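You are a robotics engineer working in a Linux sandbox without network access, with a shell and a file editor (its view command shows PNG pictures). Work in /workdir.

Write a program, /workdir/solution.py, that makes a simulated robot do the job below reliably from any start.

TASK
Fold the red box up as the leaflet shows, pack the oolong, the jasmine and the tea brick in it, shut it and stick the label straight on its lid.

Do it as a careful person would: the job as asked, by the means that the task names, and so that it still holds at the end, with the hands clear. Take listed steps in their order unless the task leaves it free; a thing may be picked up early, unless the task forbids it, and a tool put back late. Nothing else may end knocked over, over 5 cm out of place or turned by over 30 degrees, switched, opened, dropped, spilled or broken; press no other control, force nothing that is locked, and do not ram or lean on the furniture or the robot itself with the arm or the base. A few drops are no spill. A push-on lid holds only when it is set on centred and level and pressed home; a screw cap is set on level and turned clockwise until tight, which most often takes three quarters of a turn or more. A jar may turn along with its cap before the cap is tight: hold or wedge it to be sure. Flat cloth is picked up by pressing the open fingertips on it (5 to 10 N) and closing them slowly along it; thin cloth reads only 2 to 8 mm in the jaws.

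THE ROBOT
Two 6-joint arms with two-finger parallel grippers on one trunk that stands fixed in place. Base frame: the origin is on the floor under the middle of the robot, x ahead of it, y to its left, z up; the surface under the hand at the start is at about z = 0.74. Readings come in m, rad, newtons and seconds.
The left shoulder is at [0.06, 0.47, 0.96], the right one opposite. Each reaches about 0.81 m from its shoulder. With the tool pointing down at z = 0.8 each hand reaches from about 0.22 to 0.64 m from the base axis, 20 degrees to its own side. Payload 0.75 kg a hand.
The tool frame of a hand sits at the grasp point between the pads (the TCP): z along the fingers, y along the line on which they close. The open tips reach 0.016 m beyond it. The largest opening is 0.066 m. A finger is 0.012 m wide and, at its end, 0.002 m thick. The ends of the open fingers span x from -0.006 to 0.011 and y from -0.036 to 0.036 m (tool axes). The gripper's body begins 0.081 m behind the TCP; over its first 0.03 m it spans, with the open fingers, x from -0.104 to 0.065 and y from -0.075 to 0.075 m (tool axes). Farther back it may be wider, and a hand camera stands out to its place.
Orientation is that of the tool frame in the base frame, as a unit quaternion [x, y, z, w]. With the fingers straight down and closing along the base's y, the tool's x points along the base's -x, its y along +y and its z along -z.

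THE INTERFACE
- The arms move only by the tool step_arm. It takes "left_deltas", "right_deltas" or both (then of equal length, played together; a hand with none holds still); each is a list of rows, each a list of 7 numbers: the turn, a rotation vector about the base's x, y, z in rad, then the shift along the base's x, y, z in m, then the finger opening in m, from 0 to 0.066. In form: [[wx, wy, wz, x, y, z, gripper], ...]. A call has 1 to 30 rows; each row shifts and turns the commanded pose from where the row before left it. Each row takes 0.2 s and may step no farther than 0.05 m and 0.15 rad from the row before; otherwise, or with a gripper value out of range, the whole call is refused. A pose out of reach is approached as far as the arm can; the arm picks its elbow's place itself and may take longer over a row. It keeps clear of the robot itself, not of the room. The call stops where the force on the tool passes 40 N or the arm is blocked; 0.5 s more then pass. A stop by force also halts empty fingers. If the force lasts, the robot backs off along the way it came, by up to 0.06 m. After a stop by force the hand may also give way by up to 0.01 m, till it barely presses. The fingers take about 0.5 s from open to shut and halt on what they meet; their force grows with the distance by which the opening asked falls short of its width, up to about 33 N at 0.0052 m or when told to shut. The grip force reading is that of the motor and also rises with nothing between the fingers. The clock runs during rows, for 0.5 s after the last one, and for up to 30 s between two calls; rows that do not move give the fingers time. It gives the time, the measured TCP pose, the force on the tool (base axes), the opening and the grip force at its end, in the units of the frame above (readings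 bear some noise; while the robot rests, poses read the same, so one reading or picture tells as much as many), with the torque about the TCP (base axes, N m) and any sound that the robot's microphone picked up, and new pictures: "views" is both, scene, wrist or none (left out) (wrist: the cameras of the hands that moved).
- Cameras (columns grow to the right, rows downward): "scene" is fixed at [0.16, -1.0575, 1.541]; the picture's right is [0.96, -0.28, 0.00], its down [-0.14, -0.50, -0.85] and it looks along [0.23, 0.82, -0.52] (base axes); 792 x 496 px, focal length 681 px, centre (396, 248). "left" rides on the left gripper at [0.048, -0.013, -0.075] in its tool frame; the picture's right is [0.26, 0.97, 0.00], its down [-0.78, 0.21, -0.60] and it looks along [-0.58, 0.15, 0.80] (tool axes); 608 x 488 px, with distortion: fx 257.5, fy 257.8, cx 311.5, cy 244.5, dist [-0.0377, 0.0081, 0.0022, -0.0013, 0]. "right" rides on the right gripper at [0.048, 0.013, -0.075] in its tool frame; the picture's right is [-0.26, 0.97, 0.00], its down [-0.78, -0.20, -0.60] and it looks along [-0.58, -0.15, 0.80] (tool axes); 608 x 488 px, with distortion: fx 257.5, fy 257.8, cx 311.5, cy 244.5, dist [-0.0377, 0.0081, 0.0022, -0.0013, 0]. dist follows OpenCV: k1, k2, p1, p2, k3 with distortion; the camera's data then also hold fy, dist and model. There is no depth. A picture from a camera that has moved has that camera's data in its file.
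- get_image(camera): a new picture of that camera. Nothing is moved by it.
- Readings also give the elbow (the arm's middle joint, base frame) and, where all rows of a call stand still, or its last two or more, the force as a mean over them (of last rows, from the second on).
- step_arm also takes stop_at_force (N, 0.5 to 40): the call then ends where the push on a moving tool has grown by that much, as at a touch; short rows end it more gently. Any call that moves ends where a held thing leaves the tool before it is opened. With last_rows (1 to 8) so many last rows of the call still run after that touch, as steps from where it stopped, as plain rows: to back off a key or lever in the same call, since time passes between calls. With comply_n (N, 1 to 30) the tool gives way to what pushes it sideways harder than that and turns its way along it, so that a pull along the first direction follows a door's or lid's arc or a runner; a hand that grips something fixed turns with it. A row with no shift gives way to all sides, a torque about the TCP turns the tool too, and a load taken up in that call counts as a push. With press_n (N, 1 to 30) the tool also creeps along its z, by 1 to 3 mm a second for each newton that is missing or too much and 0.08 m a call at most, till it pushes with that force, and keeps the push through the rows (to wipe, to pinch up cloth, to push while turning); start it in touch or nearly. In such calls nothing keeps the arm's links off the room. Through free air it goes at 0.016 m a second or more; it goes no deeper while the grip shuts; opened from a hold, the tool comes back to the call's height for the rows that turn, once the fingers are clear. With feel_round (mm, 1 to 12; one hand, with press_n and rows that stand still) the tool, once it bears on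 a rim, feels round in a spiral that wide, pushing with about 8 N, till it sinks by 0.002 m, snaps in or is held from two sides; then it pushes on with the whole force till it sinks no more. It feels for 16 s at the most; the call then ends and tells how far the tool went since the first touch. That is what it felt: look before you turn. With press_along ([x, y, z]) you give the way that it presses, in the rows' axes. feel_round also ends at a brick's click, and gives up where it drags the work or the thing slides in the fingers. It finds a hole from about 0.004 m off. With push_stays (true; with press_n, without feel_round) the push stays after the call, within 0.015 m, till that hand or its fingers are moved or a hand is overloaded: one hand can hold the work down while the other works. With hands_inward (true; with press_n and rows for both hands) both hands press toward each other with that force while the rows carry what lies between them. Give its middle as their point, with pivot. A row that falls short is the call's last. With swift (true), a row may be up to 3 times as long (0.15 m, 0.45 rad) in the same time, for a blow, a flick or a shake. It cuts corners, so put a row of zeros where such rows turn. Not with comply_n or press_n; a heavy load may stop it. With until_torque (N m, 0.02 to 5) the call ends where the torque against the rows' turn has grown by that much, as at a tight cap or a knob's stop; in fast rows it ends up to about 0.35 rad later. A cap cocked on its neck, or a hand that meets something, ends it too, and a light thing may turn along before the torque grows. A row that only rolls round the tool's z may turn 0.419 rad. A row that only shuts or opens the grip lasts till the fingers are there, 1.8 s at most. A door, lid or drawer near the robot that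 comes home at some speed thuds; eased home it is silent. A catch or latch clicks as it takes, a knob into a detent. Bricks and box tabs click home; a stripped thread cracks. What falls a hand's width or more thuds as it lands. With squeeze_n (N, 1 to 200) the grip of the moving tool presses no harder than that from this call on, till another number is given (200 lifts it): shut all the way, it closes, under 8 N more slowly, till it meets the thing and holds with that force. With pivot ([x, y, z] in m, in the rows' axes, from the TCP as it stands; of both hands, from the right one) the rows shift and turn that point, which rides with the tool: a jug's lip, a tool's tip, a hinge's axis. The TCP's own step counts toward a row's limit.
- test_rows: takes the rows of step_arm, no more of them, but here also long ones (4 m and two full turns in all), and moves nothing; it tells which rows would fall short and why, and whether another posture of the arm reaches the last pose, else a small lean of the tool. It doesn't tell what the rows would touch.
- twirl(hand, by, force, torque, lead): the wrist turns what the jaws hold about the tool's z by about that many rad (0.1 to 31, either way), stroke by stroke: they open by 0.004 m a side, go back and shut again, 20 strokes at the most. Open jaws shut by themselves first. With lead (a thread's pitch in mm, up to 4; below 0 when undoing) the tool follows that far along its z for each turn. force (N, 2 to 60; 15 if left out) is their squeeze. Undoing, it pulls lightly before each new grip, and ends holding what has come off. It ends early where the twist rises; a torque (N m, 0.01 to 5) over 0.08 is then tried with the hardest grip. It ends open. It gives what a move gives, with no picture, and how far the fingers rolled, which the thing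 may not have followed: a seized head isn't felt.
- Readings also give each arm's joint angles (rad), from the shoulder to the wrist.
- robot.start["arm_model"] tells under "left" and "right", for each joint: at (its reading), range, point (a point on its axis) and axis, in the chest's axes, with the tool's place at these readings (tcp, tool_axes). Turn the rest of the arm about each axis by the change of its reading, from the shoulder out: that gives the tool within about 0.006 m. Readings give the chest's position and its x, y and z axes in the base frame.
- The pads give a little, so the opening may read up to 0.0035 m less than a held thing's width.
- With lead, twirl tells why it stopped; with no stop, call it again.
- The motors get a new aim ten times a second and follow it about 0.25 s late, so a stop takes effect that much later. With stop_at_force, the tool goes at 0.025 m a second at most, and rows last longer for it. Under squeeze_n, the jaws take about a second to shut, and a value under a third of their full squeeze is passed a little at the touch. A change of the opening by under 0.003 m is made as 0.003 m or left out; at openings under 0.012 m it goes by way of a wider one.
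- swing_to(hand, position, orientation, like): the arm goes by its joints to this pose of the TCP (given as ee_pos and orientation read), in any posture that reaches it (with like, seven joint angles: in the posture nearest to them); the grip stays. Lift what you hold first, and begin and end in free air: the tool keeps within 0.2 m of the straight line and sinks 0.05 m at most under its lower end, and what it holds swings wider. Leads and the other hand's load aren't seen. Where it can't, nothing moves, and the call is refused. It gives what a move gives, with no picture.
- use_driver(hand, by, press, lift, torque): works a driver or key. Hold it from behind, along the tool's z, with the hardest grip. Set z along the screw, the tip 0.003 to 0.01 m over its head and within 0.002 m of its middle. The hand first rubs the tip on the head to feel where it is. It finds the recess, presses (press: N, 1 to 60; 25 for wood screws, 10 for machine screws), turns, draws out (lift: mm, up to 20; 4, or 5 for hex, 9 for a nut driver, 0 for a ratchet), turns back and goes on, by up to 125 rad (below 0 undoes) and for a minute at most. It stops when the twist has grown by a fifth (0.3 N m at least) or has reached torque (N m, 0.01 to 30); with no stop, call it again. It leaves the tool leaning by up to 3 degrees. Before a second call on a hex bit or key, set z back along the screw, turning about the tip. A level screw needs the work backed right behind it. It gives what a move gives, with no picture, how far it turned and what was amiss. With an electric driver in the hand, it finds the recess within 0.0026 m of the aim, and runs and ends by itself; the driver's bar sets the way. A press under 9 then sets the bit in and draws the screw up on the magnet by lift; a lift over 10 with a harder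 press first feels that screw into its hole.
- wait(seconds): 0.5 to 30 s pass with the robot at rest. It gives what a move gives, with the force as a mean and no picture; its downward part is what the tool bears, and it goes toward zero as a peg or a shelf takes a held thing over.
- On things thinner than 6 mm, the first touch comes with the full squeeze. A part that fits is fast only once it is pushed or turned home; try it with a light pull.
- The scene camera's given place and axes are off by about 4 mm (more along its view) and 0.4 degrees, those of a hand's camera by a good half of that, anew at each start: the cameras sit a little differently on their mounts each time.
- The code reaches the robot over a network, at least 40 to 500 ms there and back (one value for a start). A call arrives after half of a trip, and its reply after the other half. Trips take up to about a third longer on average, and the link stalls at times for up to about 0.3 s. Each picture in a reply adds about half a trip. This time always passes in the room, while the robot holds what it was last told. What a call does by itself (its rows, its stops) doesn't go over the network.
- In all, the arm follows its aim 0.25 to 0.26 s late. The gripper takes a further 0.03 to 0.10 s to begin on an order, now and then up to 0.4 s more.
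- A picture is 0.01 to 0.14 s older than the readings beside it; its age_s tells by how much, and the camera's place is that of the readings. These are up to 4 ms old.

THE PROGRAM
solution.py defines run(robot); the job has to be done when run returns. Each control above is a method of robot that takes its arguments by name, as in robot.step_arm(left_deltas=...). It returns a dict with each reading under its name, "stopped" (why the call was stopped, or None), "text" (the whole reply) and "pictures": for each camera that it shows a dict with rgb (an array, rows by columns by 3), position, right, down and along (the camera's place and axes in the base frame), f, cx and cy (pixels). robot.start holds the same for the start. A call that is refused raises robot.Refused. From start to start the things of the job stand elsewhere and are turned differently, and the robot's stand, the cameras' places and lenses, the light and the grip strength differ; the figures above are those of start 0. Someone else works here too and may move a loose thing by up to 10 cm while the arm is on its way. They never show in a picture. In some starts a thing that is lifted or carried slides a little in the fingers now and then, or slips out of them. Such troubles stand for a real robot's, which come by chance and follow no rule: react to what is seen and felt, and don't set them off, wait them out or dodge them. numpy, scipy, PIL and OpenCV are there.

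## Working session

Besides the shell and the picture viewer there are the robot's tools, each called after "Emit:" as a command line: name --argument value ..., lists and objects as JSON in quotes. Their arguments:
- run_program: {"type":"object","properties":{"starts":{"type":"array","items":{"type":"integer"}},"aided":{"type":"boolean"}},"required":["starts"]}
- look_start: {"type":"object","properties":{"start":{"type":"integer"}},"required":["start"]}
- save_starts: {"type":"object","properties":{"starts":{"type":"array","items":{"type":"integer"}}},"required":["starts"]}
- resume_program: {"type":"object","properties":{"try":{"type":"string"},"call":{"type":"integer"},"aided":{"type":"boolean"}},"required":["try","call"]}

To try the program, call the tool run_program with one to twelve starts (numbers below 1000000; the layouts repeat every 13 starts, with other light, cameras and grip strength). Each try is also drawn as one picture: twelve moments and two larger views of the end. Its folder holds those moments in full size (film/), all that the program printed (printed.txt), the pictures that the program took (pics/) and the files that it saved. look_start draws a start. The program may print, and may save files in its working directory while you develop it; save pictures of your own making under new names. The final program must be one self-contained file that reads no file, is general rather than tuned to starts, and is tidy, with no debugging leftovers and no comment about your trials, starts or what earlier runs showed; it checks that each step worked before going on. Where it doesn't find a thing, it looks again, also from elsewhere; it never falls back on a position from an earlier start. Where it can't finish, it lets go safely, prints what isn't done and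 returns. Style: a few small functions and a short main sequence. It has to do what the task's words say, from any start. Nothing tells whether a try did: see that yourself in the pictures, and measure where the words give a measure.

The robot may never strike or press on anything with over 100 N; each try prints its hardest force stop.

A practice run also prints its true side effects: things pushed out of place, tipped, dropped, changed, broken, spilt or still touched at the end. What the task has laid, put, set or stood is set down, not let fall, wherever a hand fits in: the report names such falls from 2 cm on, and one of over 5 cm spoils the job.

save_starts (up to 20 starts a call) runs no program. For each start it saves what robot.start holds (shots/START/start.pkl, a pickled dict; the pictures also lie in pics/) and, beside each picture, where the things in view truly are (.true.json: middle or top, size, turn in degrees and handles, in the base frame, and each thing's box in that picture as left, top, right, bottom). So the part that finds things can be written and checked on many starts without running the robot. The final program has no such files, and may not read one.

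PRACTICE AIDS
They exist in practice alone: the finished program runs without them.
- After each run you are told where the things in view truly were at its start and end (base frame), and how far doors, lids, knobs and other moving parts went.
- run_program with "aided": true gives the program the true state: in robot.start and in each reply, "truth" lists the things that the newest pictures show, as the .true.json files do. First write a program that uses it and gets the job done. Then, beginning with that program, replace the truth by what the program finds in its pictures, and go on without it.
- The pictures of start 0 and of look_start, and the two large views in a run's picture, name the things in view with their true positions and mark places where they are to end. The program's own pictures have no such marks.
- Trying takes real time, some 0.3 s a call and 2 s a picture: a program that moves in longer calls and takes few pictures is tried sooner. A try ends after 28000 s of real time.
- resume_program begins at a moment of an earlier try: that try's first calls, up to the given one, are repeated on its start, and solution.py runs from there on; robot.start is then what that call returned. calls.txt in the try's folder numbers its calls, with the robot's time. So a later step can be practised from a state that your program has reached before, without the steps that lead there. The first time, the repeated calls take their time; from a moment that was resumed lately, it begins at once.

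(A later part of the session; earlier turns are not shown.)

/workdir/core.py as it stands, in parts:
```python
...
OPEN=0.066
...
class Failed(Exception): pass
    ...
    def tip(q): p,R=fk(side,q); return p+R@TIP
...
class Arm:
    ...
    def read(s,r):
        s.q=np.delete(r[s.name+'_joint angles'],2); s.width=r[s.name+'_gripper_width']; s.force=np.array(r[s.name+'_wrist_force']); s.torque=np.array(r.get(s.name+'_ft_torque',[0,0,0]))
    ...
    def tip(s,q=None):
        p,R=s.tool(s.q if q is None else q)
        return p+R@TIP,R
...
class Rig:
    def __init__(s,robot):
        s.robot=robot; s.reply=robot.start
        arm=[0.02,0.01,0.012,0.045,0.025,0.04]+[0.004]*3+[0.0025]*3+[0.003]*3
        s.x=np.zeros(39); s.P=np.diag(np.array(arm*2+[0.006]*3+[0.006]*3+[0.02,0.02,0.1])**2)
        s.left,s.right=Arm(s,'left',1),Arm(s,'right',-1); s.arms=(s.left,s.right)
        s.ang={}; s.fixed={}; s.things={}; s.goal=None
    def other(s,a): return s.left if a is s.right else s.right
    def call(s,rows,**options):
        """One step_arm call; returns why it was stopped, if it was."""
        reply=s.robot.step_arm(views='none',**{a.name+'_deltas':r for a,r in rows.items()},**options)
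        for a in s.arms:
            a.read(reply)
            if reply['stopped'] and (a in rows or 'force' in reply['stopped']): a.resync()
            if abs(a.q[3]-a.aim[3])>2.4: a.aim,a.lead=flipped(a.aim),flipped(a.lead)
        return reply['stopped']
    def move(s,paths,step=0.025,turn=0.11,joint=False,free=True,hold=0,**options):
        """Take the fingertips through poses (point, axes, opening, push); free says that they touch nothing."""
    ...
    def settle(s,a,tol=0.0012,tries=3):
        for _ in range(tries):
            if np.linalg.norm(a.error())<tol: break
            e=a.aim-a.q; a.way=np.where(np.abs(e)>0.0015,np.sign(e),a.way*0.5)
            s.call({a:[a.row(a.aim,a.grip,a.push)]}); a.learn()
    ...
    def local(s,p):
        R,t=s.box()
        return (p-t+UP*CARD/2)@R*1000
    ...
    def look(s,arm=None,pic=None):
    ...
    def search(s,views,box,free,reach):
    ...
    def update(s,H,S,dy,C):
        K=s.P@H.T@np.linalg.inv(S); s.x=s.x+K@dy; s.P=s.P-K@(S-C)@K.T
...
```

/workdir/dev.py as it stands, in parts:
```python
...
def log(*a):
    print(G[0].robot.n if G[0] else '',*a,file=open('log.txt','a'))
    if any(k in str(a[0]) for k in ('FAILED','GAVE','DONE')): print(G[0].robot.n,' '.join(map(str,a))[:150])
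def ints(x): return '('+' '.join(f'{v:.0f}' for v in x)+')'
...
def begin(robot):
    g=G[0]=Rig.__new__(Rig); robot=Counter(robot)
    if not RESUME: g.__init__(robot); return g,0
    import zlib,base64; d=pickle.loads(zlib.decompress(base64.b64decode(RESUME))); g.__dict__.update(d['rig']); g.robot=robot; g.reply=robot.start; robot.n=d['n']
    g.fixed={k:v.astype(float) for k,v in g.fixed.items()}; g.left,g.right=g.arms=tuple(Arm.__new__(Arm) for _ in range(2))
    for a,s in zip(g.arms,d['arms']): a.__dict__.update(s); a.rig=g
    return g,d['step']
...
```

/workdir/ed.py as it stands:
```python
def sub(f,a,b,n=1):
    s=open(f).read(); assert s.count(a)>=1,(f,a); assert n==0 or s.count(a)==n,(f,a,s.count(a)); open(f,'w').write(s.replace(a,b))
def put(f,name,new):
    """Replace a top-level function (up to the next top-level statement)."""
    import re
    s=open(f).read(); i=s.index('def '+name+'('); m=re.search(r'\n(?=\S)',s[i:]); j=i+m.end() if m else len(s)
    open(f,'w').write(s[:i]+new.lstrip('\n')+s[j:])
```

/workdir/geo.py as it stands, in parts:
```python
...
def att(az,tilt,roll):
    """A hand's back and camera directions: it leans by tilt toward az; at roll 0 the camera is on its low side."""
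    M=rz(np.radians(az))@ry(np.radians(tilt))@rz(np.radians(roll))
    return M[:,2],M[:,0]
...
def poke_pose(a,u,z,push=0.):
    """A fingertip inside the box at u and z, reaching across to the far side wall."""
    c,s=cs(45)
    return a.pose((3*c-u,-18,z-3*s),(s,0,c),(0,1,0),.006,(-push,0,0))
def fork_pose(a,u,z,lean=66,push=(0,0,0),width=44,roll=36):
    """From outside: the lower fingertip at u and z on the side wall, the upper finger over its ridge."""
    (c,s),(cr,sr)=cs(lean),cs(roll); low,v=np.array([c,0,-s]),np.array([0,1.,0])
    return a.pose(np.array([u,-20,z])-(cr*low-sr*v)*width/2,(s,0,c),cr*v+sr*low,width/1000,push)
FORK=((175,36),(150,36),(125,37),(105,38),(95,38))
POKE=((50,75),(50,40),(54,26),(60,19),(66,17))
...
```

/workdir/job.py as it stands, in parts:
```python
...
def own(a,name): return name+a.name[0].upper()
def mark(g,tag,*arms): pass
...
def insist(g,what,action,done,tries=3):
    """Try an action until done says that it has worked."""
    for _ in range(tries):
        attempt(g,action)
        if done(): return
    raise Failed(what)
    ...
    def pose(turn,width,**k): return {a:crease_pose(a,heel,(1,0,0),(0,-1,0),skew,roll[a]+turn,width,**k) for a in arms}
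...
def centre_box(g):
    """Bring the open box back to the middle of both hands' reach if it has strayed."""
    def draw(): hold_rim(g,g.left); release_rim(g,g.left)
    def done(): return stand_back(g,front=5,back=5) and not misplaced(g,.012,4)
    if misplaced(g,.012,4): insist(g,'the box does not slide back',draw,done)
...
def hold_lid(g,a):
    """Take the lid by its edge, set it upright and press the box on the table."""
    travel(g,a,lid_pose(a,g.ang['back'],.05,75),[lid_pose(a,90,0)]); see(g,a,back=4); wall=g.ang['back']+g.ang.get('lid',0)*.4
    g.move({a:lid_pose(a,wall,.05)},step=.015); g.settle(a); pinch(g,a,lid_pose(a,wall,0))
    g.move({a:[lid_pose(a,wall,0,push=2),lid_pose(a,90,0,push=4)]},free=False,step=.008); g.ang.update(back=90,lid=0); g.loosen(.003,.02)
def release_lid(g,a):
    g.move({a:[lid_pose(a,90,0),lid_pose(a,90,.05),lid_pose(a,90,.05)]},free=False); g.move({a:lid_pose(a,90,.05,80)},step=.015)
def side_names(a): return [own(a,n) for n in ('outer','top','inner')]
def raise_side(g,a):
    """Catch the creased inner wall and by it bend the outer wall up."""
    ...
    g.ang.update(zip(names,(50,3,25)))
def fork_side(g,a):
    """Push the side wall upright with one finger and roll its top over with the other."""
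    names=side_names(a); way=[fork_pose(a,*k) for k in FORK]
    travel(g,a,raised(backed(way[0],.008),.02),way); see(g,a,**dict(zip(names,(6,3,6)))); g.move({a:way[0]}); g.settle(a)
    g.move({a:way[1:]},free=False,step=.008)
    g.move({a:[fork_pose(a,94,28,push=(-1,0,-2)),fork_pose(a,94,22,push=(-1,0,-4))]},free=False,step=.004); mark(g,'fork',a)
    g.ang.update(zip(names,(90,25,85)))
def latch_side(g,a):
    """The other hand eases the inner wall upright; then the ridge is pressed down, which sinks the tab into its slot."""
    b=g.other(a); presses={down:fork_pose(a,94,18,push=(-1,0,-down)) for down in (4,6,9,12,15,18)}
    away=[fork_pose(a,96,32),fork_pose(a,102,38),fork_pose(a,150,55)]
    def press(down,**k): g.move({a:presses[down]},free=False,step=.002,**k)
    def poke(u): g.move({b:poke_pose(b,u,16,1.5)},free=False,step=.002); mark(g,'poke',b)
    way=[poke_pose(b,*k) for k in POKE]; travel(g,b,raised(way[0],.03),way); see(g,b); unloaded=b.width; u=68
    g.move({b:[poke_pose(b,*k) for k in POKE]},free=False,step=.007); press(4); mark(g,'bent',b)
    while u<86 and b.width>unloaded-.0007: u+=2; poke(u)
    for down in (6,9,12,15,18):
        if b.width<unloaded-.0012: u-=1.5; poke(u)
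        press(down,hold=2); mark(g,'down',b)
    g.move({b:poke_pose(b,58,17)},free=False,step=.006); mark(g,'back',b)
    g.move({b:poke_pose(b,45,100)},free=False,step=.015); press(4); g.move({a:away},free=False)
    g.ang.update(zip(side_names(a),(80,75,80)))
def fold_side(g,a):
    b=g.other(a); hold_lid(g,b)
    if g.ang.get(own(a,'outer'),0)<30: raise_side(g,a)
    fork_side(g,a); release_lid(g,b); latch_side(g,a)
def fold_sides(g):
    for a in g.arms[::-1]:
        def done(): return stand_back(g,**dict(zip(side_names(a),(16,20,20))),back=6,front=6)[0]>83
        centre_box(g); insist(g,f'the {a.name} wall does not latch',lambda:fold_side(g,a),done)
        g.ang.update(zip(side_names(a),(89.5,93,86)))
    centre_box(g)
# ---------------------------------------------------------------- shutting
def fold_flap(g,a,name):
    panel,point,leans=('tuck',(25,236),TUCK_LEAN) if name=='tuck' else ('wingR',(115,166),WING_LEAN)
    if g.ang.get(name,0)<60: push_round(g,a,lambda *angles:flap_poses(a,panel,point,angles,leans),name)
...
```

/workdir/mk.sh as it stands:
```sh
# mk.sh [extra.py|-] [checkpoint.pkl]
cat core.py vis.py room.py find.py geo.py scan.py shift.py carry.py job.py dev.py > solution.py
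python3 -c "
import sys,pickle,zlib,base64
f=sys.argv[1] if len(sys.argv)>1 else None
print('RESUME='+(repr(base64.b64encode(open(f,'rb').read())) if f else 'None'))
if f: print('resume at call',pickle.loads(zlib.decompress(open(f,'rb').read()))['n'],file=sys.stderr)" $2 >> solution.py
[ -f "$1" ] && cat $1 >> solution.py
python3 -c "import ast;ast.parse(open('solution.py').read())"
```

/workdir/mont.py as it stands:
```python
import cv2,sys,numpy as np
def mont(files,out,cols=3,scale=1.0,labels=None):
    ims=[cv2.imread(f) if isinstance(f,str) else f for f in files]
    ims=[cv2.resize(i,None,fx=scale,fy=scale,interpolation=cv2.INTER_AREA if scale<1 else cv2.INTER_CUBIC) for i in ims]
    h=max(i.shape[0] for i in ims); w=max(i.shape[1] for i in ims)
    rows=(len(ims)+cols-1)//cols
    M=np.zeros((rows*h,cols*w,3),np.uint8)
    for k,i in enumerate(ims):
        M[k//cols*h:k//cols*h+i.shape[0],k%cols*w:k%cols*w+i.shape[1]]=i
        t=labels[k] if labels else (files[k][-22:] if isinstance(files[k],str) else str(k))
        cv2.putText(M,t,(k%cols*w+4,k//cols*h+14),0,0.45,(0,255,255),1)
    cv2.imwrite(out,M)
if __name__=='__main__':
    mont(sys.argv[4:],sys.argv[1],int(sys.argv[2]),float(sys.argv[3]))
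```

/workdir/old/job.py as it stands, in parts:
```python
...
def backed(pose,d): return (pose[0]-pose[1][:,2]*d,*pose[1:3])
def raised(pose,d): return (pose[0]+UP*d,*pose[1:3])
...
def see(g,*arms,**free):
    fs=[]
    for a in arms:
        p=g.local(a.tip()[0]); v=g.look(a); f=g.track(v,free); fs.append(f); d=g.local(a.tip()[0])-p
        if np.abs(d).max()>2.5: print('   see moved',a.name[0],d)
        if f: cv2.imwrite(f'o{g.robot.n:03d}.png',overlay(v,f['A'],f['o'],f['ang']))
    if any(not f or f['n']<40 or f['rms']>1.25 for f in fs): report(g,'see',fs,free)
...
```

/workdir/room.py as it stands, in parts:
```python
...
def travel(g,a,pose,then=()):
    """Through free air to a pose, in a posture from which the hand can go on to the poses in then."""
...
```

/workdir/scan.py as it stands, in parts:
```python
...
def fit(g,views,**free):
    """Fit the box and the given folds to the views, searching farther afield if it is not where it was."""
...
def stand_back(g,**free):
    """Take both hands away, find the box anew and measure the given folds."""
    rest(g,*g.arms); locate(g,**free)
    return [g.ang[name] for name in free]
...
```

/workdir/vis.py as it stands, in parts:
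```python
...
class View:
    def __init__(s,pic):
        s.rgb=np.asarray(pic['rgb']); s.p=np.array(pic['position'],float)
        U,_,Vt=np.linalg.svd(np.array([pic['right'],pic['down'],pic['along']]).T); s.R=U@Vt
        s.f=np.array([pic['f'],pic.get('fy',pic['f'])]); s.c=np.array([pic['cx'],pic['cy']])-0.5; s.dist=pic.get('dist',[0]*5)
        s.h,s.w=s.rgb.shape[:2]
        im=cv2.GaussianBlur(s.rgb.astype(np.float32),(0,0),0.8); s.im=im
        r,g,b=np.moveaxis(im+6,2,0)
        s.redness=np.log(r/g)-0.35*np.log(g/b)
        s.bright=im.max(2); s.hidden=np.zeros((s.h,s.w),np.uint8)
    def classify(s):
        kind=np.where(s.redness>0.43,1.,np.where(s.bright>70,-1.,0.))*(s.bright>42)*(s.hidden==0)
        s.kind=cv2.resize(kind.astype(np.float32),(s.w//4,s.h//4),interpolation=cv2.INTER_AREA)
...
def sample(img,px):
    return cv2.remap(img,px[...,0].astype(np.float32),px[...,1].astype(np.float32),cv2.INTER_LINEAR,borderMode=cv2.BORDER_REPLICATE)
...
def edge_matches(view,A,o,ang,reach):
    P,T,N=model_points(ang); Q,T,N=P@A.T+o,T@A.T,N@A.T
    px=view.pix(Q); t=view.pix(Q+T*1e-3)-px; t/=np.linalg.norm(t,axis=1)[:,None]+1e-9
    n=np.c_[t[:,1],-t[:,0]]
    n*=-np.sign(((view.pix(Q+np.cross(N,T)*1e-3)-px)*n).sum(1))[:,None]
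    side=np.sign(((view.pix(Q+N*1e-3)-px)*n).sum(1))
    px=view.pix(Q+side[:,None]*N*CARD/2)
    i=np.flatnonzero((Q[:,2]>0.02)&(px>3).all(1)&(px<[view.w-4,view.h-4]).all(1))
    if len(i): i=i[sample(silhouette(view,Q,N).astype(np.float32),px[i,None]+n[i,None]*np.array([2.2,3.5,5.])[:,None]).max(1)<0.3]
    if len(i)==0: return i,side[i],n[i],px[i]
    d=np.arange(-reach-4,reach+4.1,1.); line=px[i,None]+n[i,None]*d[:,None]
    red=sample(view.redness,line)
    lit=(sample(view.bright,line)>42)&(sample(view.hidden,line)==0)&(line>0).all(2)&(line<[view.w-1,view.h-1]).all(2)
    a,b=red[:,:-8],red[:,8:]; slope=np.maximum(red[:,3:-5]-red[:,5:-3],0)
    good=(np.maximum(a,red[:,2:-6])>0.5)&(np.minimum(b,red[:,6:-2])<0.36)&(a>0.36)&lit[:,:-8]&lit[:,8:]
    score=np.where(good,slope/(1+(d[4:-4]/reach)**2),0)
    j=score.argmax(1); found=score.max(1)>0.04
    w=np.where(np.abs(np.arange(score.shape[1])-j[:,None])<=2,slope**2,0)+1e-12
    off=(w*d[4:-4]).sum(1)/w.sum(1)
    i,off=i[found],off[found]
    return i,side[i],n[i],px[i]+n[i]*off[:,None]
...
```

```bash
cd /workdir && for k in 27 31 32; do echo == $k; sed -n '/STEP 5/,/STEP 6/p' runs/085_start$k/log.txt | grep -v '> raise_side\|raised' | sed 's/ back=[0-9]*//; s/ front=[0-9]*//; s/ [bf]ear[LR]=[0-9]*//g; s/ lid=[-0-9]*//; s/ tuck=[-0-9]*//' | cut -c1-190 | head -42; done
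```

```text
== 27
329 STEP 5 rolling the side walls in
329  > centre_box
331   see 0.78 l/78 box(367 62 -94) err(2 -5 0)
348  > fork_side right
351   see 0.80 r outerR=47/47 topR=3/0 innerR=25/31 box(361 66 -95) err(2 -3 1)
358  * fork innerR=73 topR=39 box(361 67 -95) err(2 -4 1) l(-66 55 87)e(-2 -3 -1)w1.7 r(86 -1 44)e(-1 6 6)w45.8
360  > latch_side right
364   see 0.96 l box(359 70 -96) err(-1 -1 0)
367  * bent innerR=70 topR=84 box(359 70 -97) err(-1 -1 1) l(62 -17 14)e(-2 1 -1)w6.4 r(90 1 40)e(-3 2 6)w45.2
369  * poke innerR=68 topR=93 box(359 70 -97) err(-1 -1 1) tilt2 l(68 -18 14)e(1 0 0)w6.4 r(90 1 39)e(-3 2 4)w45.2
371  * poke innerR=68 topR=93 box(359 70 -97) err(-1 -1 1) tilt2 l(69 -17 15)e(-1 1 1)w6.1 r(90 1 39)e(-3 1 5)w45.2
373  * poke innerR=68 topR=93 box(359 69 -97) err(-1 0 1) l(69 -17 14)e(-3 1 0)w5.8 r(90 1 39)e(-3 1 5)w45.8
375  * down innerR=68 topR=93 box(359 68 -97) err(-1 1 1) l(71 -17 14)e(-1 1 0)w6.1 r(91 0 37)e(-2 1 3)w46.1
377  * down innerR=68 topR=93 box(358 68 -97) err(0 1 1) l(71 -17 14)e(-1 1 0)w6.1 r(92 1 38)e(-2 1 3)w46.7
379  * down innerR=68 topR=93 box(357 68 -96) err(1 1 0) l(71 -17 14)e(-1 1 0)w6.1 r(93 1 37)e(-0 1 3)w47.0
381  * down innerR=68 topR=94 box(357 68 -96) err(1 1 0) l(71 -18 13)e(-1 0 -1)w6.1 r(93 1 37)e(0 1 2)w47.6
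383  * down innerR=68 topR=94 box(357 68 -96) err(1 1 0) l(71 -17 14)e(-0 1 -0)w6.1 r(94 0 36)e(1 1 2)w48.4
385  * back innerR=66 topR=95 box(357 68 -96) err(1 1 0) l(55 -21 14)e(-0 -3 -1)w6.7 r(94 1 36)e(1 1 2)w48.1
394   fit 0.87 outerR=85/nan topR=75/56 innerR=80/39/nan/nan box(361 87 -99) err(6 -5 -0) !fearL=82/94
394  > centre_box
404  * rim  l(-55 -51 38)e(-0 0 0)w2.3
410   fit 0.87/nan/nan box(366 61 -94) err(8 -5 1) !fearL=82/94 !outerR=90/52 !topR=93/56 !innerR=86/39
412   see 0.69 r/81 box(366 61 -94) err(2 -4 -1)
420   see 0.95 l innerL=18/19 box(360 59 -94) err(3 -3 0)
432  > fork_side left
435   see 0.91 l outerL=50/48 topL=3/-0 innerL=23/26 box(356 58 -93) err(3 -1 -1)
442  * fork innerL=97 innerR=39 outerR=51 topL=16 topR=56 box(356 56 -93) err(3 1 -1) l(-87 -3 43)e(-0 4 5)w45.5 r(72 56 88)e(4 -3 0)w2.0
444  > latch_side left
449  * bent innerL=134 topL=21 box(356 54 -92) err(5 -1 -2) l(-90 -5 41)e(2 4 7)w45.8 r(-64 -18 15)e(-0 0 0)w5.8
451  * poke innerL=133 topL=27 box(356 54 -92) err(5 -1 -2) l(-90 -6 40)e(2 4 6)w46.4 r(-68 -16 15)e(0 2 2)w5.2
453  * poke innerL=131 topL=32 box(357 54 -92) err(4 -1 -2) l(-90 -6 40)e(2 4 5)w46.4 r(-70 -16 15)e(0 2 1)w5.2
455  * poke innerL=130 topL=36 box(357 54 -92) err(4 -1 -2) l(-90 -6 40)e(2 4 5)w46.4 r(-71 -17 14)e(1 1 0)w5.2
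457  * poke innerL=128 topL=41 box(357 54 -91) err(4 -1 -3) tilt2 l(-90 -6 39)e(2 3 5)w46.4 r(-73 -17 13)e(1 1 -1)w5.2
459  * poke innerL=126 topL=46 box(358 54 -91) err(3 -1 -3) tilt2 l(-90 -6 39)e(2 3 5)w46.4 r(-74 -17 12)e(1 1 -2)w5.2
461  * poke innerL=124 topL=50 box(358 54 -91) err(3 -1 -3) tilt2 l(-90 -6 38)e(2 3 4)w46.4 r(-76 -16 12)e(2 2 -2)w4.9
463  * down innerL=122 topL=53 box(358 54 -91) err(3 -1 -3) tilt3 l(-90 -6 38)e(1 3 4)w46.7 r(-77 -17 12)e(1 1 -1)w5.5
465  * down innerL=108 topL=70 box(358 54 -91) err(3 -1 -3) tilt4 l(-91 -7 36)e(1 3 2)w47.3 r(-78 -19 12)e(-1 -1 -2)w5.5
467  * down innerL=108 topL=70 box(358 54 -91) err(3 -1 -3) tilt4 l(-91 -6 36)e(0 3 2)w48.1 r(-79 -20 12)e(-1 -2 -2)w5.5
469  * down innerL=108 topL=70 box(358 55 -91) err(3 -2 -3) tilt4 l(-92 -6 36)e(-0 3 2)w49.0 r(-79 -20 12)e(-1 -2 -2)w5.5
471  * down innerL=108 topL=70 box(358 55 -91) err(3 -2 -3) tilt4 l(-93 -7 36)e(-1 2 2)w49.3 r(-80 -20 13)e(-2 -2 -1)w5.5
473  * back innerL=108 topL=70 box(357 55 -91) err(4 -2 -3) tilt4 l(-93 -7 35)e(-1 2 1)w49.3 r(-56 -18 14)e(-1 0 -1)w5.8
481   fit 0.81 outerL=50/nan topL=74/40 innerL=83/76/nan/nan box(364 31 -86) err(8 -1 1) !outerR=90/42 !topR=93/56 !innerR=86/39
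== 31
411 STEP 5 rolling the side walls in
411  > centre_box
413   see 0.81 l/77 box(371 35 -94) err(-1 3 0)
431  > fork_side right
434   fit 0.79 outerR=44/46 topR=2/-1 innerR=24/29 box(369 38 -94) err(1 24 0)
434 FAILED in see : the box has moved l(-47 50 87)e(-2 -2 -1)w1.8 r(193 -8 87)e(1 -1 -0)w44.2
434  > back_off left
436  > back_off right
443   fit 0.91 outerR=45/46 topR=1/-1 innerR=22/29/nan/nan box(365 40 -92) err(4 3 0)
451  > fork_side right
454   fit 0.75 outerR=42/45 topR=2/-1 innerR=25/29 box(365 41 -92) err(-2 15 0)
459  * fork innerR=87 topR=28 box(367 49 -94) err(-4 7 2) l(-62 55 87)e(-7 2 -0)w2.0 r(90 -4 42)e(3 3 3)w45.6
461  > latch_side right
464   see 0.96 l box(367 55 -96) err(-8 0 3)
467  * bent innerR=125 topR=36 box(367 56 -96) err(-8 -1 3) l(62 -16 15)e(-2 2 -0)w5.4 r(83 0 40)e(-3 1 6)w45.1
469  * poke innerR=127 topR=39 box(367 56 -96) err(-8 -1 3) l(67 -15 17)e(-1 3 3)w5.1 r(83 0 40)e(-3 1 6)w45.3
471  * poke innerR=126 topR=43 box(367 56 -96) err(-8 -1 3) l(69 -15 16)e(-1 3 3)w5.1 r(83 -0 40)e(-3 1 6)w45.6
473  * poke innerR=125 topR=47 box(366 56 -96) err(-7 -1 3) l(71 -15 16)e(-1 3 3)w5.0 r(83 -0 40)e(-3 1 6)w45.7
475  * poke innerR=124 topR=50 box(366 55 -96) err(-7 0 3) tilt2 l(72 -16 16)e(-2 2 2)w4.9 r(83 -1 39)e(-3 0 4)w45.8
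477  * poke innerR=123 topR=54 box(366 55 -96) err(-7 0 3) tilt2 l(73 -16 15)e(-3 2 1)w4.8 r(83 -1 39)e(-3 -0 5)w45.8
479  * down innerR=120 topR=57 box(365 55 -96) err(-6 0 3) tilt2 l(75 -16 15)e(-1 2 1)w5.0 r(84 -1 37)e(-2 0 3)w46.2
481  * down innerR=103 topR=78 box(364 55 -95) err(-5 0 2) tilt3 l(76 -18 15)e(1 0 1)w5.1 r(85 -2 36)e(-2 -1 1)w46.8
482 SOUND heard: click
483  * down innerR=98 topR=83 box(364 54 -95) err(-5 1 2) tilt3 l(77 -19 15)e(1 -1 1)w5.1 r(85 -1 35)e(-1 -0 1)w47.1
485  * down box(362 54 -95) err(-3 1 2) tilt3 l(78 -19 15)e(2 -1 1)w5.2 r(86 -2 34)e(-0 -1 -0)w47.7
487  * down box(362 53 -95) err(-3 2 2) tilt4 l(79 -20 15)e(3 -2 1)w5.3 r(87 -2 33)e(1 -1 -1)w48.3
489  * back innerR=86 topR=94 box(361 53 -94) err(-2 2 1) tilt3 l(56 -19 16)e(-0 -1 1)w5.5 r(87 -3 32)e(1 -2 -2)w48.0
498   fit 0.92 outerR=87/89 topR=75/93 innerR=80/nan/nan/nan box(370 54 -101) err(2 3 -0)
498  > centre_box
510  * rim  l(-56 -51 38)e(-1 1 0)w2.3
516   fit 0.91/nan/nan box(370 31 -94) err(2 3 1)
535  > fork_side left
543  * fork innerL=97 topL=16 topR=93 box(369 26 -92) err(-1 5 -2) l(-89 -3 43)e(-2 4 5)w45.6 r(64 54 86)e(3 -1 -2)w1.9
545  > latch_side left
552  * bent innerL=136 innerR=86 topL=17 box(369 23 -92) err(-1 5 -1) l(-88 -3 41)e(1 3 7)w45.9 r(-63 -17 16)e(1 1 1)w6.2
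554  * poke innerL=135 innerR=86 topL=24 box(369 23 -92) err(-1 5 -1) l(-88 -3 41)e(1 3 6)w46.3 r(-67 -17 14)e(1 1 0)w5.7
556  * poke innerL=133 innerR=86 topL=28 box(369 23 -92) err(-1 5 -1) l(-88 -3 40)e(1 3 6)w46.4 r(-69 -17 14)e(1 1 0)w5.7
558  * poke innerL=131 innerR=86 topL=33 box(369 23 -91) err(-1 5 -2) tilt2 l(-88 -3 40)e(1 3 6)w46.4 r(-70 -15 14)e(2 3 1)w5.7
560  * poke innerL=130 innerR=86 topL=36 box(370 23 -91) err(-2 5 -2) tilt2 l(-88 -3 39)e(1 3 5)w46.4 r(-72 -16 14)e(2 2 0)w5.7
562  * poke innerL=129 innerR=86 topL=39 box(370 23 -91) err(-2 5 -2) tilt2 l(-88 -3 39)e(1 3 5)w46.3 r(-73 -15 15)e(3 3 1)w5.7
564  * poke innerL=126 innerR=86 topL=46 box(370 23 -91) err(-2 5 -2) tilt3 l(-88 -4 39)e(1 2 5)w46.4 r(-76 -15 15)e(2 3 1)w5.6
566  * poke innerL=125 innerR=86 topL=49 box(370 24 -91) err(-2 4 -2) tilt3 l(-88 -4 38)e(1 2 4)w46.6 r(-78 -15 14)e(2 3 0)w5.5
== 32
380 STEP 5 rolling the side walls in
380  > centre_box
389   see 0.95 r innerR=21/23 box(389 50 -94) err(0 -1 -0)
398  > fork_side right
401   see 0.88 r outerR=49/49 topR=3/-1 innerR=24/26 box(386 52 -95) err(-2 1 1)
405  * fork innerR=97 topR=18 box(388 58 -96) err(-4 -5 2) l(-68 55 88)e(-7 -0 -0)w1.9 r(87 -1 43)e(0 6 5)w45.9
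407  > latch_side right
411   see 0.97 l box(387 62 -97) err(-6 -6 2)
414  * bent innerR=132 topR=27 box(387 62 -97) err(-6 -6 2) l(62 -18 13)e(-2 0 -1)w5.4 r(87 0 41)e(-3 3 6)w45.9
416  * poke innerR=129 topR=37 box(387 62 -97) err(-6 -6 2) tilt2 l(67 -16 15)e(-1 2 1)w5.1 r(87 1 40)e(-3 3 6)w46.4
418  * poke innerR=127 topR=42 box(387 62 -97) err(-6 -6 2) tilt2 l(69 -17 14)e(-1 1 -0)w5.1 r(87 0 39)e(-3 3 5)w46.4
420  * poke innerR=126 topR=45 box(387 62 -97) err(-6 -6 2) tilt2 l(70 -17 14)e(-2 1 0)w5.1 r(86 -0 39)e(-4 2 5)w46.7
422  * poke innerR=124 topR=49 box(387 62 -97) err(-6 -6 2) tilt3 l(72 -17 13)e(-2 1 -1)w4.9 r(87 -1 39)e(-3 2 4)w46.7
424  * down innerR=121 topR=55 box(385 62 -97) err(-4 -6 2) tilt3 l(74 -19 13)e(0 -1 -1)w5.1 r(87 -2 38)e(-3 1 4)w47.0
425 SOUND heard: click
426  * down innerR=100 topR=80 box(384 61 -97) err(-3 -5 2) tilt6 l(77 -22 14)e(3 -4 -0)w5.4 r(89 -3 35)e(-1 -0 0)w46.7
428  * down box(383 61 -96) err(-2 -5 1) tilt6 l(77 -22 13)e(3 -4 -1)w5.4 r(89 -3 34)e(-1 -1 -0)w47.3
430  * down innerR=87 topR=94 box(381 60 -96) err(0 -4 1) tilt7 l(79 -22 14)e(5 -4 -0)w5.4 r(89 -5 32)e(-1 -3 -2)w47.5
432  * down innerR=85 topR=95 box(380 60 -96) err(1 -4 1) tilt9 l(79 -23 14)e(5 -5 -0)w5.7 r(90 -7 30)e(0 -5 -4)w48.1
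434  * back innerR=85 topR=95 box(379 59 -96) err(2 -3 1) tilt8 l(59 -21 14)e(3 -3 -1)w5.7 r(90 -9 30)e(0 -6 -5)w48.1
443   fit 0.93 outerR=89/89 topR=75/93 innerR=80/86/nan/nan box(400 58 -108) err(-0 -3 0)
443  > centre_box
455  * rim  l(-53 -52 38)e(2 -0 0)w2.4
461   fit 0.92/nan/nan box(390 43 -94) err(4 -5 0)
463   see 0.85 r/88 box(390 43 -94) err(0 -3 -1)
469   see 0.96 l innerL=19/20 box(391 42 -94) err(-0 -3 -1)
479  > fork_side left
482   see 0.88 l outerL=50/50 topL=3/1 innerL=24/24 box(389 42 -94) err(-2 -3 -1)
486  * fork innerL=61 topL=51 topR=93 box(390 38 -93) err(-3 1 -2) l(-87 -1 44)e(-0 7 6)w46.2 r(71 54 87)e(5 -0 -1)w1.9
488  > latch_side left
492   see 0.97 r box(389 36 -92) err(-5 -1 -2)
495  * bent innerL=61 innerR=86 topL=98 box(389 37 -91) err(-5 -2 -3) l(-90 -2 36)e(1 2 2)w45.4 r(-64 -14 15)e(0 4 0)w5.9
497  * poke innerL=61 innerR=86 topL=98 box(389 37 -91) err(-5 -2 -3) l(-90 -2 36)e(1 2 2)w45.6 r(-66 -13 16)e(2 5 3)w5.4
499  * down innerL=61 innerR=86 topL=98 box(389 38 -91) err(-5 -3 -3) l(-90 -2 36)e(0 1 1)w46.4 r(-66 -13 16)e(2 5 2)w5.4
501  * down innerL=61 innerR=86 topL=98 box(387 38 -92) err(-3 -3 -2) l(-91 -3 35)e(-0 1 1)w47.3 r(-67 -14 16)e(1 4 2)w5.7
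503  * down innerL=61 innerR=86 topL=98 box(387 39 -92) err(-3 -4 -2) l(-92 -3 34)e(-1 0 -0)w47.5 r(-67 -14 16)e(1 4 2)w5.7
505  * down innerL=61 innerR=86 topL=98 box(386 39 -92) err(-2 -4 -2) l(-92 -3 34)e(-2 1 -0)w48.3 r(-68 -15 16)e(-0 3 2)w5.7
507  * down innerL=61 innerR=86 topL=98 box(386 39 -92) err(-2 -4 -2) tilt2 l(-95 -3 33)e(-4 -0 -2)w49.1 r(-68 -14 16)e(-1 4 2)w5.9
509  * back innerL=50 innerR=86 topL=98 box(386 39 -92) err(-2 -4 -2) tilt2 l(-95 -3 34)e(-4 1 -1)w49.1 r(-55 -17 10)e(1 1 -5)w6.2
518   fit 0.89 outerL=85/nan topL=75/58 innerL=80/35/nan/nan box(388 20 -90) err(-1 8 -0)
518  > centre_box
520   see 0.70 l/90 box(388 20 -90) err(3 2 -1)
```

```bash
cd /workdir && ls runs/085_start31/o04[3-5]* && python3 mont.py v/a.png 2 0.8 runs/085_start31/o0434.jpg runs/085_start31/o0454.jpg; sed -n '/STEP 5/,$p' runs/085_start30/log.txt | grep -v '> raise_side\|raised\|poke\|down' | sed 's/ back=[0-9]*//; s/ front=[0-9]*//; s/ [bf]ear[LR]=[0-9]*//g; s/ lid=[-0-9]*//; s/ tuck=[-0-9]*//' | cut -c1-170 | head -40
```

```text
runs/085_start31/o0434.jpg
runs/085_start31/o0443.jpg
runs/085_start31/o0454.jpg
328 STEP 5 rolling the side walls in
328  > centre_box
330   see 0.85 l/77 box(369 30 -95) err(-0 2 2)
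335   see 0.95 r innerR=24/24 box(366 33 -94) err(-2 3 0)
344  > fork_side right
347   see 0.90 r outerR=51/49 topR=3/-1 innerR=25/26 box(361 33 -95) err(-1 4 1)
353  * fork innerR=97 topR=17 box(362 38 -96) err(-2 -1 2) l(-70 57 87)e(-5 -3 -1)w1.9 r(89 -2 42)e(2 6 4)w46.2
355  > latch_side right
359   see 0.96 l box(361 41 -96) err(-1 2 2)
362  * bent innerR=136 topR=20 box(361 41 -96) err(-1 2 2) l(64 -16 15)e(0 2 1)w5.9 r(90 -4 40)e(-2 3 6)w46.2
382  * back innerR=107 topR=70 box(361 39 -97) err(-1 4 3) tilt10 l(60 -18 20)e(5 0 5)w6.1 r(94 -9 31)e(2 -1 -3)w48.5
391   fit 0.91 outerR=68/52 topR=75/40 innerR=80/77/nan/nan box(375 52 -105) err(3 2 1)
396  > fork_side right
399   fit 0.76 outerR=78/52 topR=75/40 innerR=80/77 box(372 54 -105) err(-9 -13 -1)
399   see 0.77 r outerR=78/52 topR=75/40 innerR=80/77 box(372 54 -105) err(-9 -13 -1)
406  * fork innerR=77 outerR=67 topR=41 box(372 55 -106) err(-9 -14 0) l(-85 54 88)e(-0 -4 -0)w1.7 r(86 -4 41)e(-1 3 3)w45.4
408  > latch_side right
412 STOPPED stopped in row 15 (left hand): the force on the tool passed its limit at 40 N (the readings are from after the
412 FAILED in move from latch_side : stopped in row 15 (left hand): the force on the tool passed its limit at 40 N (the reading l(52 -10 52)e(0 0 0)w5.5 r(89 -1 40)e(0 0 
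412  > back_off left
414  > back_off right
422   fit 0.90 outerR=75/52 topR=20/33 innerR=87/77/nan/nan box(377 52 -111) err(2 3 1) !fearR=82/96
429  > fork_side right
432   see 0.82 r outerR=71/52 topR=18/33 innerR=82/76 box(375 55 -111) err(-3 3 -0)
439  * fork innerR=82 outerR=86 topR=55 box(375 60 -112) err(-3 -2 1) l(-72 51 87)e(-5 -4 -1)w1.9 r(87 -6 41)e(0 1 2)w46.0
441  > latch_side right
444   see 0.94 l box(377 62 -114) err(-1 1 4)
447  * bent innerR=103 topR=57 box(377 62 -114) err(-1 1 4) tilt2 l(64 -16 15)e(-0 2 -0)w6.1 r(91 -9 39)e(-3 1 5)w45.8
466 SOUND heard: click
477  * back innerR=85 topR=95 box(373 56 -113) err(3 7 3) tilt10 l(59 -17 19)e(3 1 4)w6.1 r(96 -12 31)e(2 -2 -3)w47.3
486   fit 0.92 outerR=86/89 topR=75/93 innerR=80/86/nan/88 box(389 47 -123) err(3 3 -0) !fearL=82/64
486  > centre_box
494  * rim  l(-56 -52 38)e(-1 -1 1)w2.5
500   fit 0.91/nan/nan box(369 28 -95) err(2 3 1) !fearL=82/64
519  > fork_side left
528  * fork innerL=96 innerR=94 topL=18 topR=85 box(366 26 -94) err(-0 7 -0) l(-87 -2 43)e(0 5 4)w44.8 r(70 54 87)e(1 -2 -1)w1.7
530  > latch_side left
534   see 0.96 r box(366 25 -94) err(-4 5 0)
537  * bent innerL=135 innerR=94 topL=21 box(365 25 -94) err(-3 5 0) l(-89 2 41)e(2 5 7)w45.0 r(-62 -17 14)e(2 1 -1)w5.3
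561  * back innerL=107 innerR=94 topL=70 box(361 29 -94) err(1 1 0) tilt9 l(-93 -6 31)e(-2 -3 -3)w48.6 r(-58 -15 18)e(-3 3 3)w5.5
```

View /workdir/v/a.png

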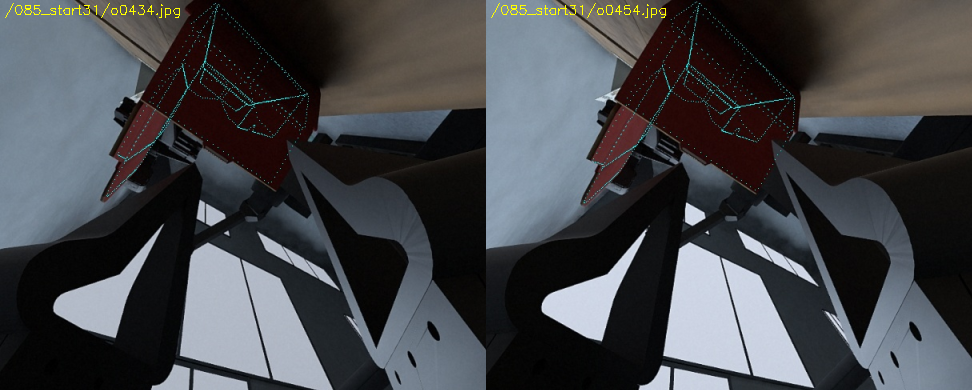

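```bash
cd /workdir
python3 - <<'E'
exec(open('ed.py').read())
sub('core.py',"s.ang={}; s.fixed={}; s.things={}; s.goal=None","s.ang={}; s.fixed={}; s.things={}; s.goal=None; s.clicked=False")
sub('core.py',"""        for a in s.arms:
            a.read(reply)
""","""        s.clicked|='click' in reply['text']
        for a in s.arms:
            a.read(reply)
""")
sub('dev.py',"g.__dict__.update(d['rig']); g.robot=robot;","g.clicked=False; g.__dict__.update(d['rig']); g.robot=robot;")
put('job.py','fork_side','''
def fork_side(g,a):
    """Push the side wall upright with one finger and roll its top over with the other."""
    way=[fork_pose(a,*k) for k in FORK]
    travel(g,a,raised(backed(way[0],.008),.02),way); g.move({a:way[0]}); g.settle(a)
    g.move({a:way[1:]},free=False,step=.008)
    g.move({a:[fork_pose(a,94,28,push=(-1,0,-2)),fork_pose(a,94,23,push=(-1,0,-3))]},free=False,step=.004); mark(g,'fork',a)
    g.ang.update(zip(side_names(a),(90,25,85)))
''')
put('job.py','latch_side','''
def latch_side(g,a):
    """The other hand eases the inner wall upright; then the ridge is pressed down, which sinks the tab into its slot."""
    b=g.other(a); presses=[fork_pose(a,94,20,push=(-1,0,-down)) for down in (3,6,9,12,15)]
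    eased=fork_pose(a,94,g.local(a.tip()[0])[2]-13,push=(-1,0,0)); away=[fork_pose(a,96,34),fork_pose(a,102,38),fork_pose(a,150,55)]
    way=[poke_pose(b,*k) for k in POKE]; travel(g,b,raised(way[0],.03),way); see(g,b)
    way=[poke_pose(b,*k) for k in POKE]; unloaded=b.width; u=POKE[-1][0]; g.clicked=False
    g.move({b:way[:3]},free=False,step=.007); g.move({a:eased},free=False,step=.003); g.move({b:way[3:]},free=False,step=.005); mark(g,'bent',b)
    for reach in (82,85,88,91):
        while u<reach and b.width>unloaded-.0018:
            u+=3; g.move({b:poke_pose(b,u,17,2)},free=False,step=.002); mark(g,'poke',b)
        for press in presses:
            home=g.clicked; g.move({a:press},free=False,step=.003,hold=1); mark(g,'down',b)
            if home: break
        if g.clicked: break
        g.move({a:eased},free=False,step=.003); mark(g,'eased',b)
    g.move({a:presses[0]},free=False,step=.003); g.move({b:poke_pose(b,58,19)},free=False,step=.006); mark(g,'back',b)
    g.move({a:away},free=False,step=.01); g.move({b:poke_pose(b,45,100)},free=False,step=.015)
    g.ang.update(zip(side_names(a),(75,70,75)))
LATCHED=(89.5,93,86)
def side_latched(g,a):
    """Look down on a side wall and see which fits it best: latched, rolled but loose, or only raised."""
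    names=side_names(a); free=dict(zip(names,(8,14,14))); stand_back(g,**free,back=6,front=6)
    travel(g,a,a.pose((105,-60,130),*att(-90,2,0),OPEN)); views=[g.look(b) for b in g.arms]
    def score(angles): g.ang.update(zip(names,angles)); return g.search(views,g.x[36:],free,.008)[0]
    g.ang.update(zip(names,max((LATCHED,(52,48,55),(48,3,25)),key=score))); fit(g,views,**free)
    return g.ang[names[0]]>80
''')
put('job.py','fold_side','''
def fold_side(g,a):
    b=g.other(a); centre_box(g); hold_lid(g,b)
    if g.ang.get(own(a,'outer'),0)<30: raise_side(g,a)
    fork_side(g,a); release_lid(g,b); latch_side(g,a)
''')
put('job.py','fold_sides','''
def fold_sides(g):
    for a in g.arms[::-1]:
        insist(g,f'the {a.name} wall does not latch',lambda:fold_side(g,a),lambda:side_latched(g,a),4)
        g.ang.update(zip(side_names(a),LATCHED))
    centre_box(g)
''')
sub('vis.py',"kind=np.where(s.redness>0.43,1.,np.where(s.bright>70,-1.,0.))*(s.bright>42)*(s.hidden==0)","kind=np.where(s.redness>0.43,1.,np.where(s.bright>70,-1.,0.))*s.lit*(s.hidden==0)")
sub('vis.py',"s.bright=im.max(2); s.hidden","s.bright=im.max(2); s.lit=((s.bright>42)|((s.bright>20)&(s.redness>0.65))).astype(np.uint8); s.hidden")
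sub('vis.py',"lit=(sample(view.bright,line)>42)&","lit=(sample(view.lit,line)>0)&")
E
cat > e.py <<'E'
LAST=6
_search=Rig.search
def _s(s,views,box,free,reach):
    r=_search(s,views,box,free,reach)
    if sys._getframe(1).f_code.co_name=='score': log('   hyp',ints([s.ang[k] for k in free]),round(r[0],3),ints(r[2].values()))
    return r
Rig.search=_s
E
sh mk.sh e.py runs/085_start30/ck_5.pkl
cat > lg.sh <<'E'
# lg.sh run [from-pattern]
sed -n "/${2:-.}/,\$p" runs/$1*/log.txt | grep -v '> raise_side\|raised' | sed 's/ back=[0-9]*//; s/ front=[0-9]*//; s/ [bf]ear[LR]=[0-9]*//g; s/ lid=[-0-9]\b//; s/ tuck=[-0-9]\b//; s/\/nan//g' | cut -c1-${3:-170}
E
```

```text
resume at call 328
```

Emit:
resume_program --try "runs/085_start30" --call 328 --aided true

```text
start 30: the program ran to its end; ended at 925 s after 172 calls; force stops 1, the hardest at 40 N; side effects: none; picture: runs/087_start30/film.png
truly, at the start (base frame, m): red box middle [0.365, 0.028, 0.741], turned -94.0 degrees; oolong middle [0.645, 0.185, 0.758], turned -96.0 degrees; red box inside top [0.369, 0.027, 0.743], turned -94.0 degrees; jasmine middle [0.603, 0.337, 0.758], turned -38.0 degrees; tea brick middle [0.442, 0.259, 0.751], turned 72.0 degrees; label middle [0.486, -0.348, 0.815], turned -104.0 degrees; red box left inner wall middle [0.378, 0.203, 0.741], turned to 0.0 degrees (shut 90.0, open 0.0); red box left wall top middle [0.376, 0.175, 0.741], turned to -0.0 degrees (shut 90.0, open 0.0); red box left outer wall middle [0.374, 0.146, 0.741], turned to -0.0 degrees (shut 90.0, open 0.0); red box right wall top middle [0.353, -0.12, 0.741], turned to 0.0 degrees (shut 90.0, open 0.0); red box right outer wall middle [0.355, -0.091, 0.741], turned to -0.0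 degrees (shut 90.0, open 0.0); red box right inner wall middle [0.351, -0.148, 0.741], turned to 0.0 degrees (shut 90.0, open 0.0); red box left front ear middle [0.298, 0.145, 0.741], turned to -0.0 degrees (shut 90.0, open 0.0); red box right front ear middle [0.28, -0.078, 0.741], turned to -0.0 degrees (shut 90.0, open 0.0); red box left back ear middle [0.449, 0.134, 0.741], turned to 0.0 degrees (shut 90.0, open 0.0); red box right back ear middle [0.431, -0.09, 0.741], turned to 0.0 degrees (shut 90.0, open 0.0)
truly, at the end (base frame, m): red box middle [0.36, 0.025, 0.741], turned -93.0 degrees; oolong middle [0.423, 0.449, 0.758], turned -51.0 degrees; red box inside top [0.364, 0.025, 0.743], turned -93.0 degrees; jasmine middle [0.603, 0.337, 0.758], turned -38.0 degrees; tea brick middle [0.522, 0.423, 0.751], turned 58.0 degrees; label middle [0.486, -0.348, 0.815], turned -104.0 degrees; red box left wall top middle [0.364, 0.116, 0.792], turned to 92.9 degrees (shut 90.0, open 0.0); red box left lid wing middle [0.416, 0.123, 0.843], turned to 0.1 degrees (shut 90.0, open 0.0); red box left outer wall middle [0.364, 0.119, 0.767], turned to 89.5 degrees (shut 90.0, open 0.0); red box left inner wall middle [0.364, 0.112, 0.767], turned to 86.3 degrees (shut 90.0, open 0.0); red box left back ear middle [0.394, 0.114, 0.766], turned to 89.4 degrees (shut 90.0, open 0.0); red box tuck flap middle [0.41, 0.023, 0.914], turned to 0.0 degrees (shut 90.0, open 0.0); red box right lid wing middle [0.406, -0.077, 0.843], turned to 0.0 degrees (shut 90.0, open 0.0); red box lid middle [0.411, 0.023, 0.842], turned to 0.6 degrees (shut 90.0, open 0.0); red box front wall middle [0.308, 0.028, 0.767], turned to 89.8 degrees (shut 90.0, open 0.0); red box right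 wall top middle [0.355, -0.065, 0.793], turned to 83.7 degrees (shut 90.0, open 0.0)
truly, parts that move: red box left inner wall turns from 90 (shut) to 0 (open) degrees: 0 at the start, 0 to 137.5 on the way, 86.3 at the end; red box left wall top turns from 90 (shut) to 0 (open) degrees: -0 at the start, -0.6 to 95.1 on the way, 92.9 at the end; red box left outer wall turns from 90 (shut) to 0 (open) degrees: -0 at the start, -0.3 to 90.6 on the way, 89.5 at the end; red box right wall top turns from 90 (shut) to 0 (open) degrees: 0 at the start, -0.6 to 85.7 on the way, 83.7 at the end; red box right outer wall turns from 90 (shut) to 0 (open) degrees: -0 at the start, -0.3 to 90.7 on the way, 89.5 at the end; red box right inner wall turns from 90 (shut) to 0 (open) degrees: 0 at the start, 0 to 137.7 on the way, 95.4 at the end; red box left front ear turns from 90 (shut) to 0 (open) degrees: -0 at the start, -23.3 to 148.6 on the way, 89.4 at the end; red box right front ear turns from 90 (shut) to 0 (open) degrees: -0 at the start, -9.4 to 161.2 on the way, 89.4 at the end
401 FAILED in move from run : stopped in row 10 (left hand): the force on the tool passed its limit at 40 N (the reading l(-75 -20 108)e(0 0 0)w40.1 r(118
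497 DONE
```

```bash
cd /workdir && sh lg.sh 087 | sed 's/ box([^)]*)//' | cut -c1-150
```

```text
328 STEP 5 rolling the side walls in
328  > centre_box
330   see 0.86 l/77 err(-0 2 2)
336   see 0.95 r innerR=24/24 err(-3 4 -0)
348  > fork_side right
356  * fork innerR=99 topR=12 err(-0 -2 2) l(-71 55 87)e(-7 -1 -0)w1.9 r(86 -5 42)e(-1 2 3)w46.0
358  > latch_side right
362   see 0.96 l err(0 1 3)
366  * bent innerR=137 topR=17 err(0 1 3) l(61 -15 16)e(-3 3 1)w6.1 r(89 -9 47)e(-3 -1 1)w44.6
368  * poke innerR=134 topR=26 err(-1 2 3) l(66 -16 16)e(-1 2 1)w5.5 r(90 -10 48)e(-3 -1 1)w44.6
370  * poke innerR=131 topR=33 err(-1 2 3) l(68 -16 15)e(-2 2 0)w5.5 r(90 -10 47)e(-3 -2 1)w44.6
372  * poke innerR=128 topR=40 err(-1 3 3) l(72 -17 15)e(-1 1 -0)w5.5 r(91 -9 47)e(-2 -1 1)w44.8
374  * poke innerR=126 topR=44 err(-1 3 3) l(73 -18 14)e(-3 -0 -1)w5.5 r(91 -9 47)e(-1 -1 1)w44.6
376  * poke innerR=124 topR=50 err(-1 3 3) l(75 -18 13)e(-4 0 -2)w5.3 r(91 -9 47)e(-1 -1 1)w44.8
378  * poke innerR=122 topR=56 err(-2 4 3) l(78 -17 12)e(-4 1 -3)w5.3 r(91 -9 48)e(-2 -1 2)w44.8
380  * down innerR=119 topR=60 err(-1 4 3) l(79 -18 11)e(-2 -0 -4)w5.1 r(91 -8 39)e(-2 -0 3)w46.2
382  * down innerR=118 topR=61 err(-1 4 3) l(81 -19 12)e(-1 -1 -3)w5.1 r(91 -9 39)e(-2 -1 3)w46.5
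383 SOUND heard: click
384  * down innerR=99 topR=81 err(0 4 4) l(81 -19 10)e(-1 -1 -5)w5.3 r(91 -10 37)e(-1 -1 1)w46.9
386  * down innerR=95 topR=85 err(1 4 3) l(81 -20 9)e(-1 -2 -6)w5.1 r(92 -11 35)e(-1 -2 -1)w47.7
389  * back innerR=95 topR=84 err(3 -8 4) l(56 -17 14)e(0 1 -3)w6.1 r(86 -10 42)e(-7 -2 6)w44.5
397   fit 0.91 outerR=85/89 topR=69/84 innerR=75 err(3 3 1)
400    hyp (90 93 86) 0.897 (86 93 86)
400    hyp (52 48 55) 0.867 (81 53 55)
400    hyp (48 3 25) 0.851 (78 19 48)
400   fit 0.90 outerR=86/89 topR=93/84 innerR=86/95 err(3 2 1)
400  > centre_box
401 STOPPED stopped in row 10 (left hand): the force on the tool passed its limit at 40 N (the readings are from after the
401 FAILED in move from run : stopped in row 10 (left hand): the force on the tool passed its limit at 40 N (the reading l(-75 -20 108)e(0 0 0)w40.1 r
401  > back_off left
403  > back_off right
410   fit 0.92 err(2 3 1)
422  * rim  l(-55 -52 38)e(0 -0 0)w2.3
428   fit 0.91 err(2 2 1) !innerR=86/95
447  > fork_side left
453  * fork innerL=99 topL=15 topR=84 err(4 5 -0) l(-88 -3 43)e(-1 4 4)w44.6 r(67 50 87)e(1 -2 -0)w1.7
455  > latch_side left
459   see 0.95 r err(-3 5 -0)
463  * bent innerL=137 innerR=95 topL=19 err(-3 5 1) l(-89 -2 45)e(2 -1 -1)w43.3 r(-62 -15 16)e(2 3 1)w6.5
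465  * poke innerL=135 innerR=95 topL=24 err(-2 4 1) l(-90 -2 45)e(1 -1 -1)w43.5 r(-64 -15 15)e(2 3 -0)w6.3
467  * poke innerL=132 innerR=95 topL=31 err(-2 3 1) l(-90 -1 45)e(1 -1 -1)w43.5 r(-68 -15 14)e(2 3 -0)w6.1
469  * poke innerL=130 innerR=95 topL=36 err(-2 3 1) l(-91 -1 45)e(-0 -1 -1)w43.5 r(-70 -17 13)e(3 1 -2)w6.1
471  * poke innerL=128 innerR=95 topL=42 err(-2 2 1) l(-92 -0 46)e(-1 0 -1)w43.5 r(-73 -16 12)e(3 2 -3)w5.9
473  * poke innerL=125 innerR=95 topL=49 err(-2 2 1) l(-92 -1 45)e(-1 -0 -1)w43.5 r(-76 -16 12)e(3 2 -3)w5.9
475  * poke innerL=123 innerR=95 topL=55 err(-2 2 1) l(-92 -0 45)e(-1 0 -1)w43.7 r(-79 -16 11)e(3 2 -4)w5.9
477  * down innerL=120 innerR=95 topL=60 err(-1 1 1) l(-92 0 40)e(-1 1 4)w44.8 r(-79 -17 10)e(3 1 -5)w6.1
479  * down innerL=116 innerR=95 topL=63 err(-1 1 1) l(-92 -1 39)e(-1 -1 3)w45.6 r(-80 -18 11)e(2 0 -4)w5.9
480 SOUND heard: click
481  * down innerL=96 innerR=95 topL=85 err(0 1 1) l(-92 -2 36)e(-2 -1 -0)w46.9 r(-80 -17 10)e(2 1 -5)w6.1
483  * down innerL=85 innerR=95 topL=95 err(1 0 2) l(-93 -3 34)e(-2 -2 -2)w47.5 r(-81 -19 9)e(1 -1 -6)w6.3
486  * back innerL=86 innerR=95 topL=93 err(3 5 1) l(-88 -2 41)e(3 -2 5)w44.3 r(-56 -19 13)e(-1 -1 -4)w6.7
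494   fit 0.92 outerL=86/90 topL=70/93 innerL=75 err(6 4 1) !innerR=86/95 !topR=93/84
497    hyp (90 93 86) 0.895 (90 93 86)
497    hyp (52 48 55) 0.855 (82 58 55)
497    hyp (48 3 25) 0.837 (82 20 44)
497   fit 0.89 outerL=89/90 topL=93/93 innerL=86/86 err(4 5 1)
497  > centre_box
497 DONE
500 END innerL=86 outerL=90 topL=93 topR=84 wingL=0 wingR=0 err(4 5 1)
500 END oolon(-427 41 18 42 0) jasmi(-324 226 18 55 0) tea b(-406 141 11 151 0) label(366 145 75 -11 0)
```

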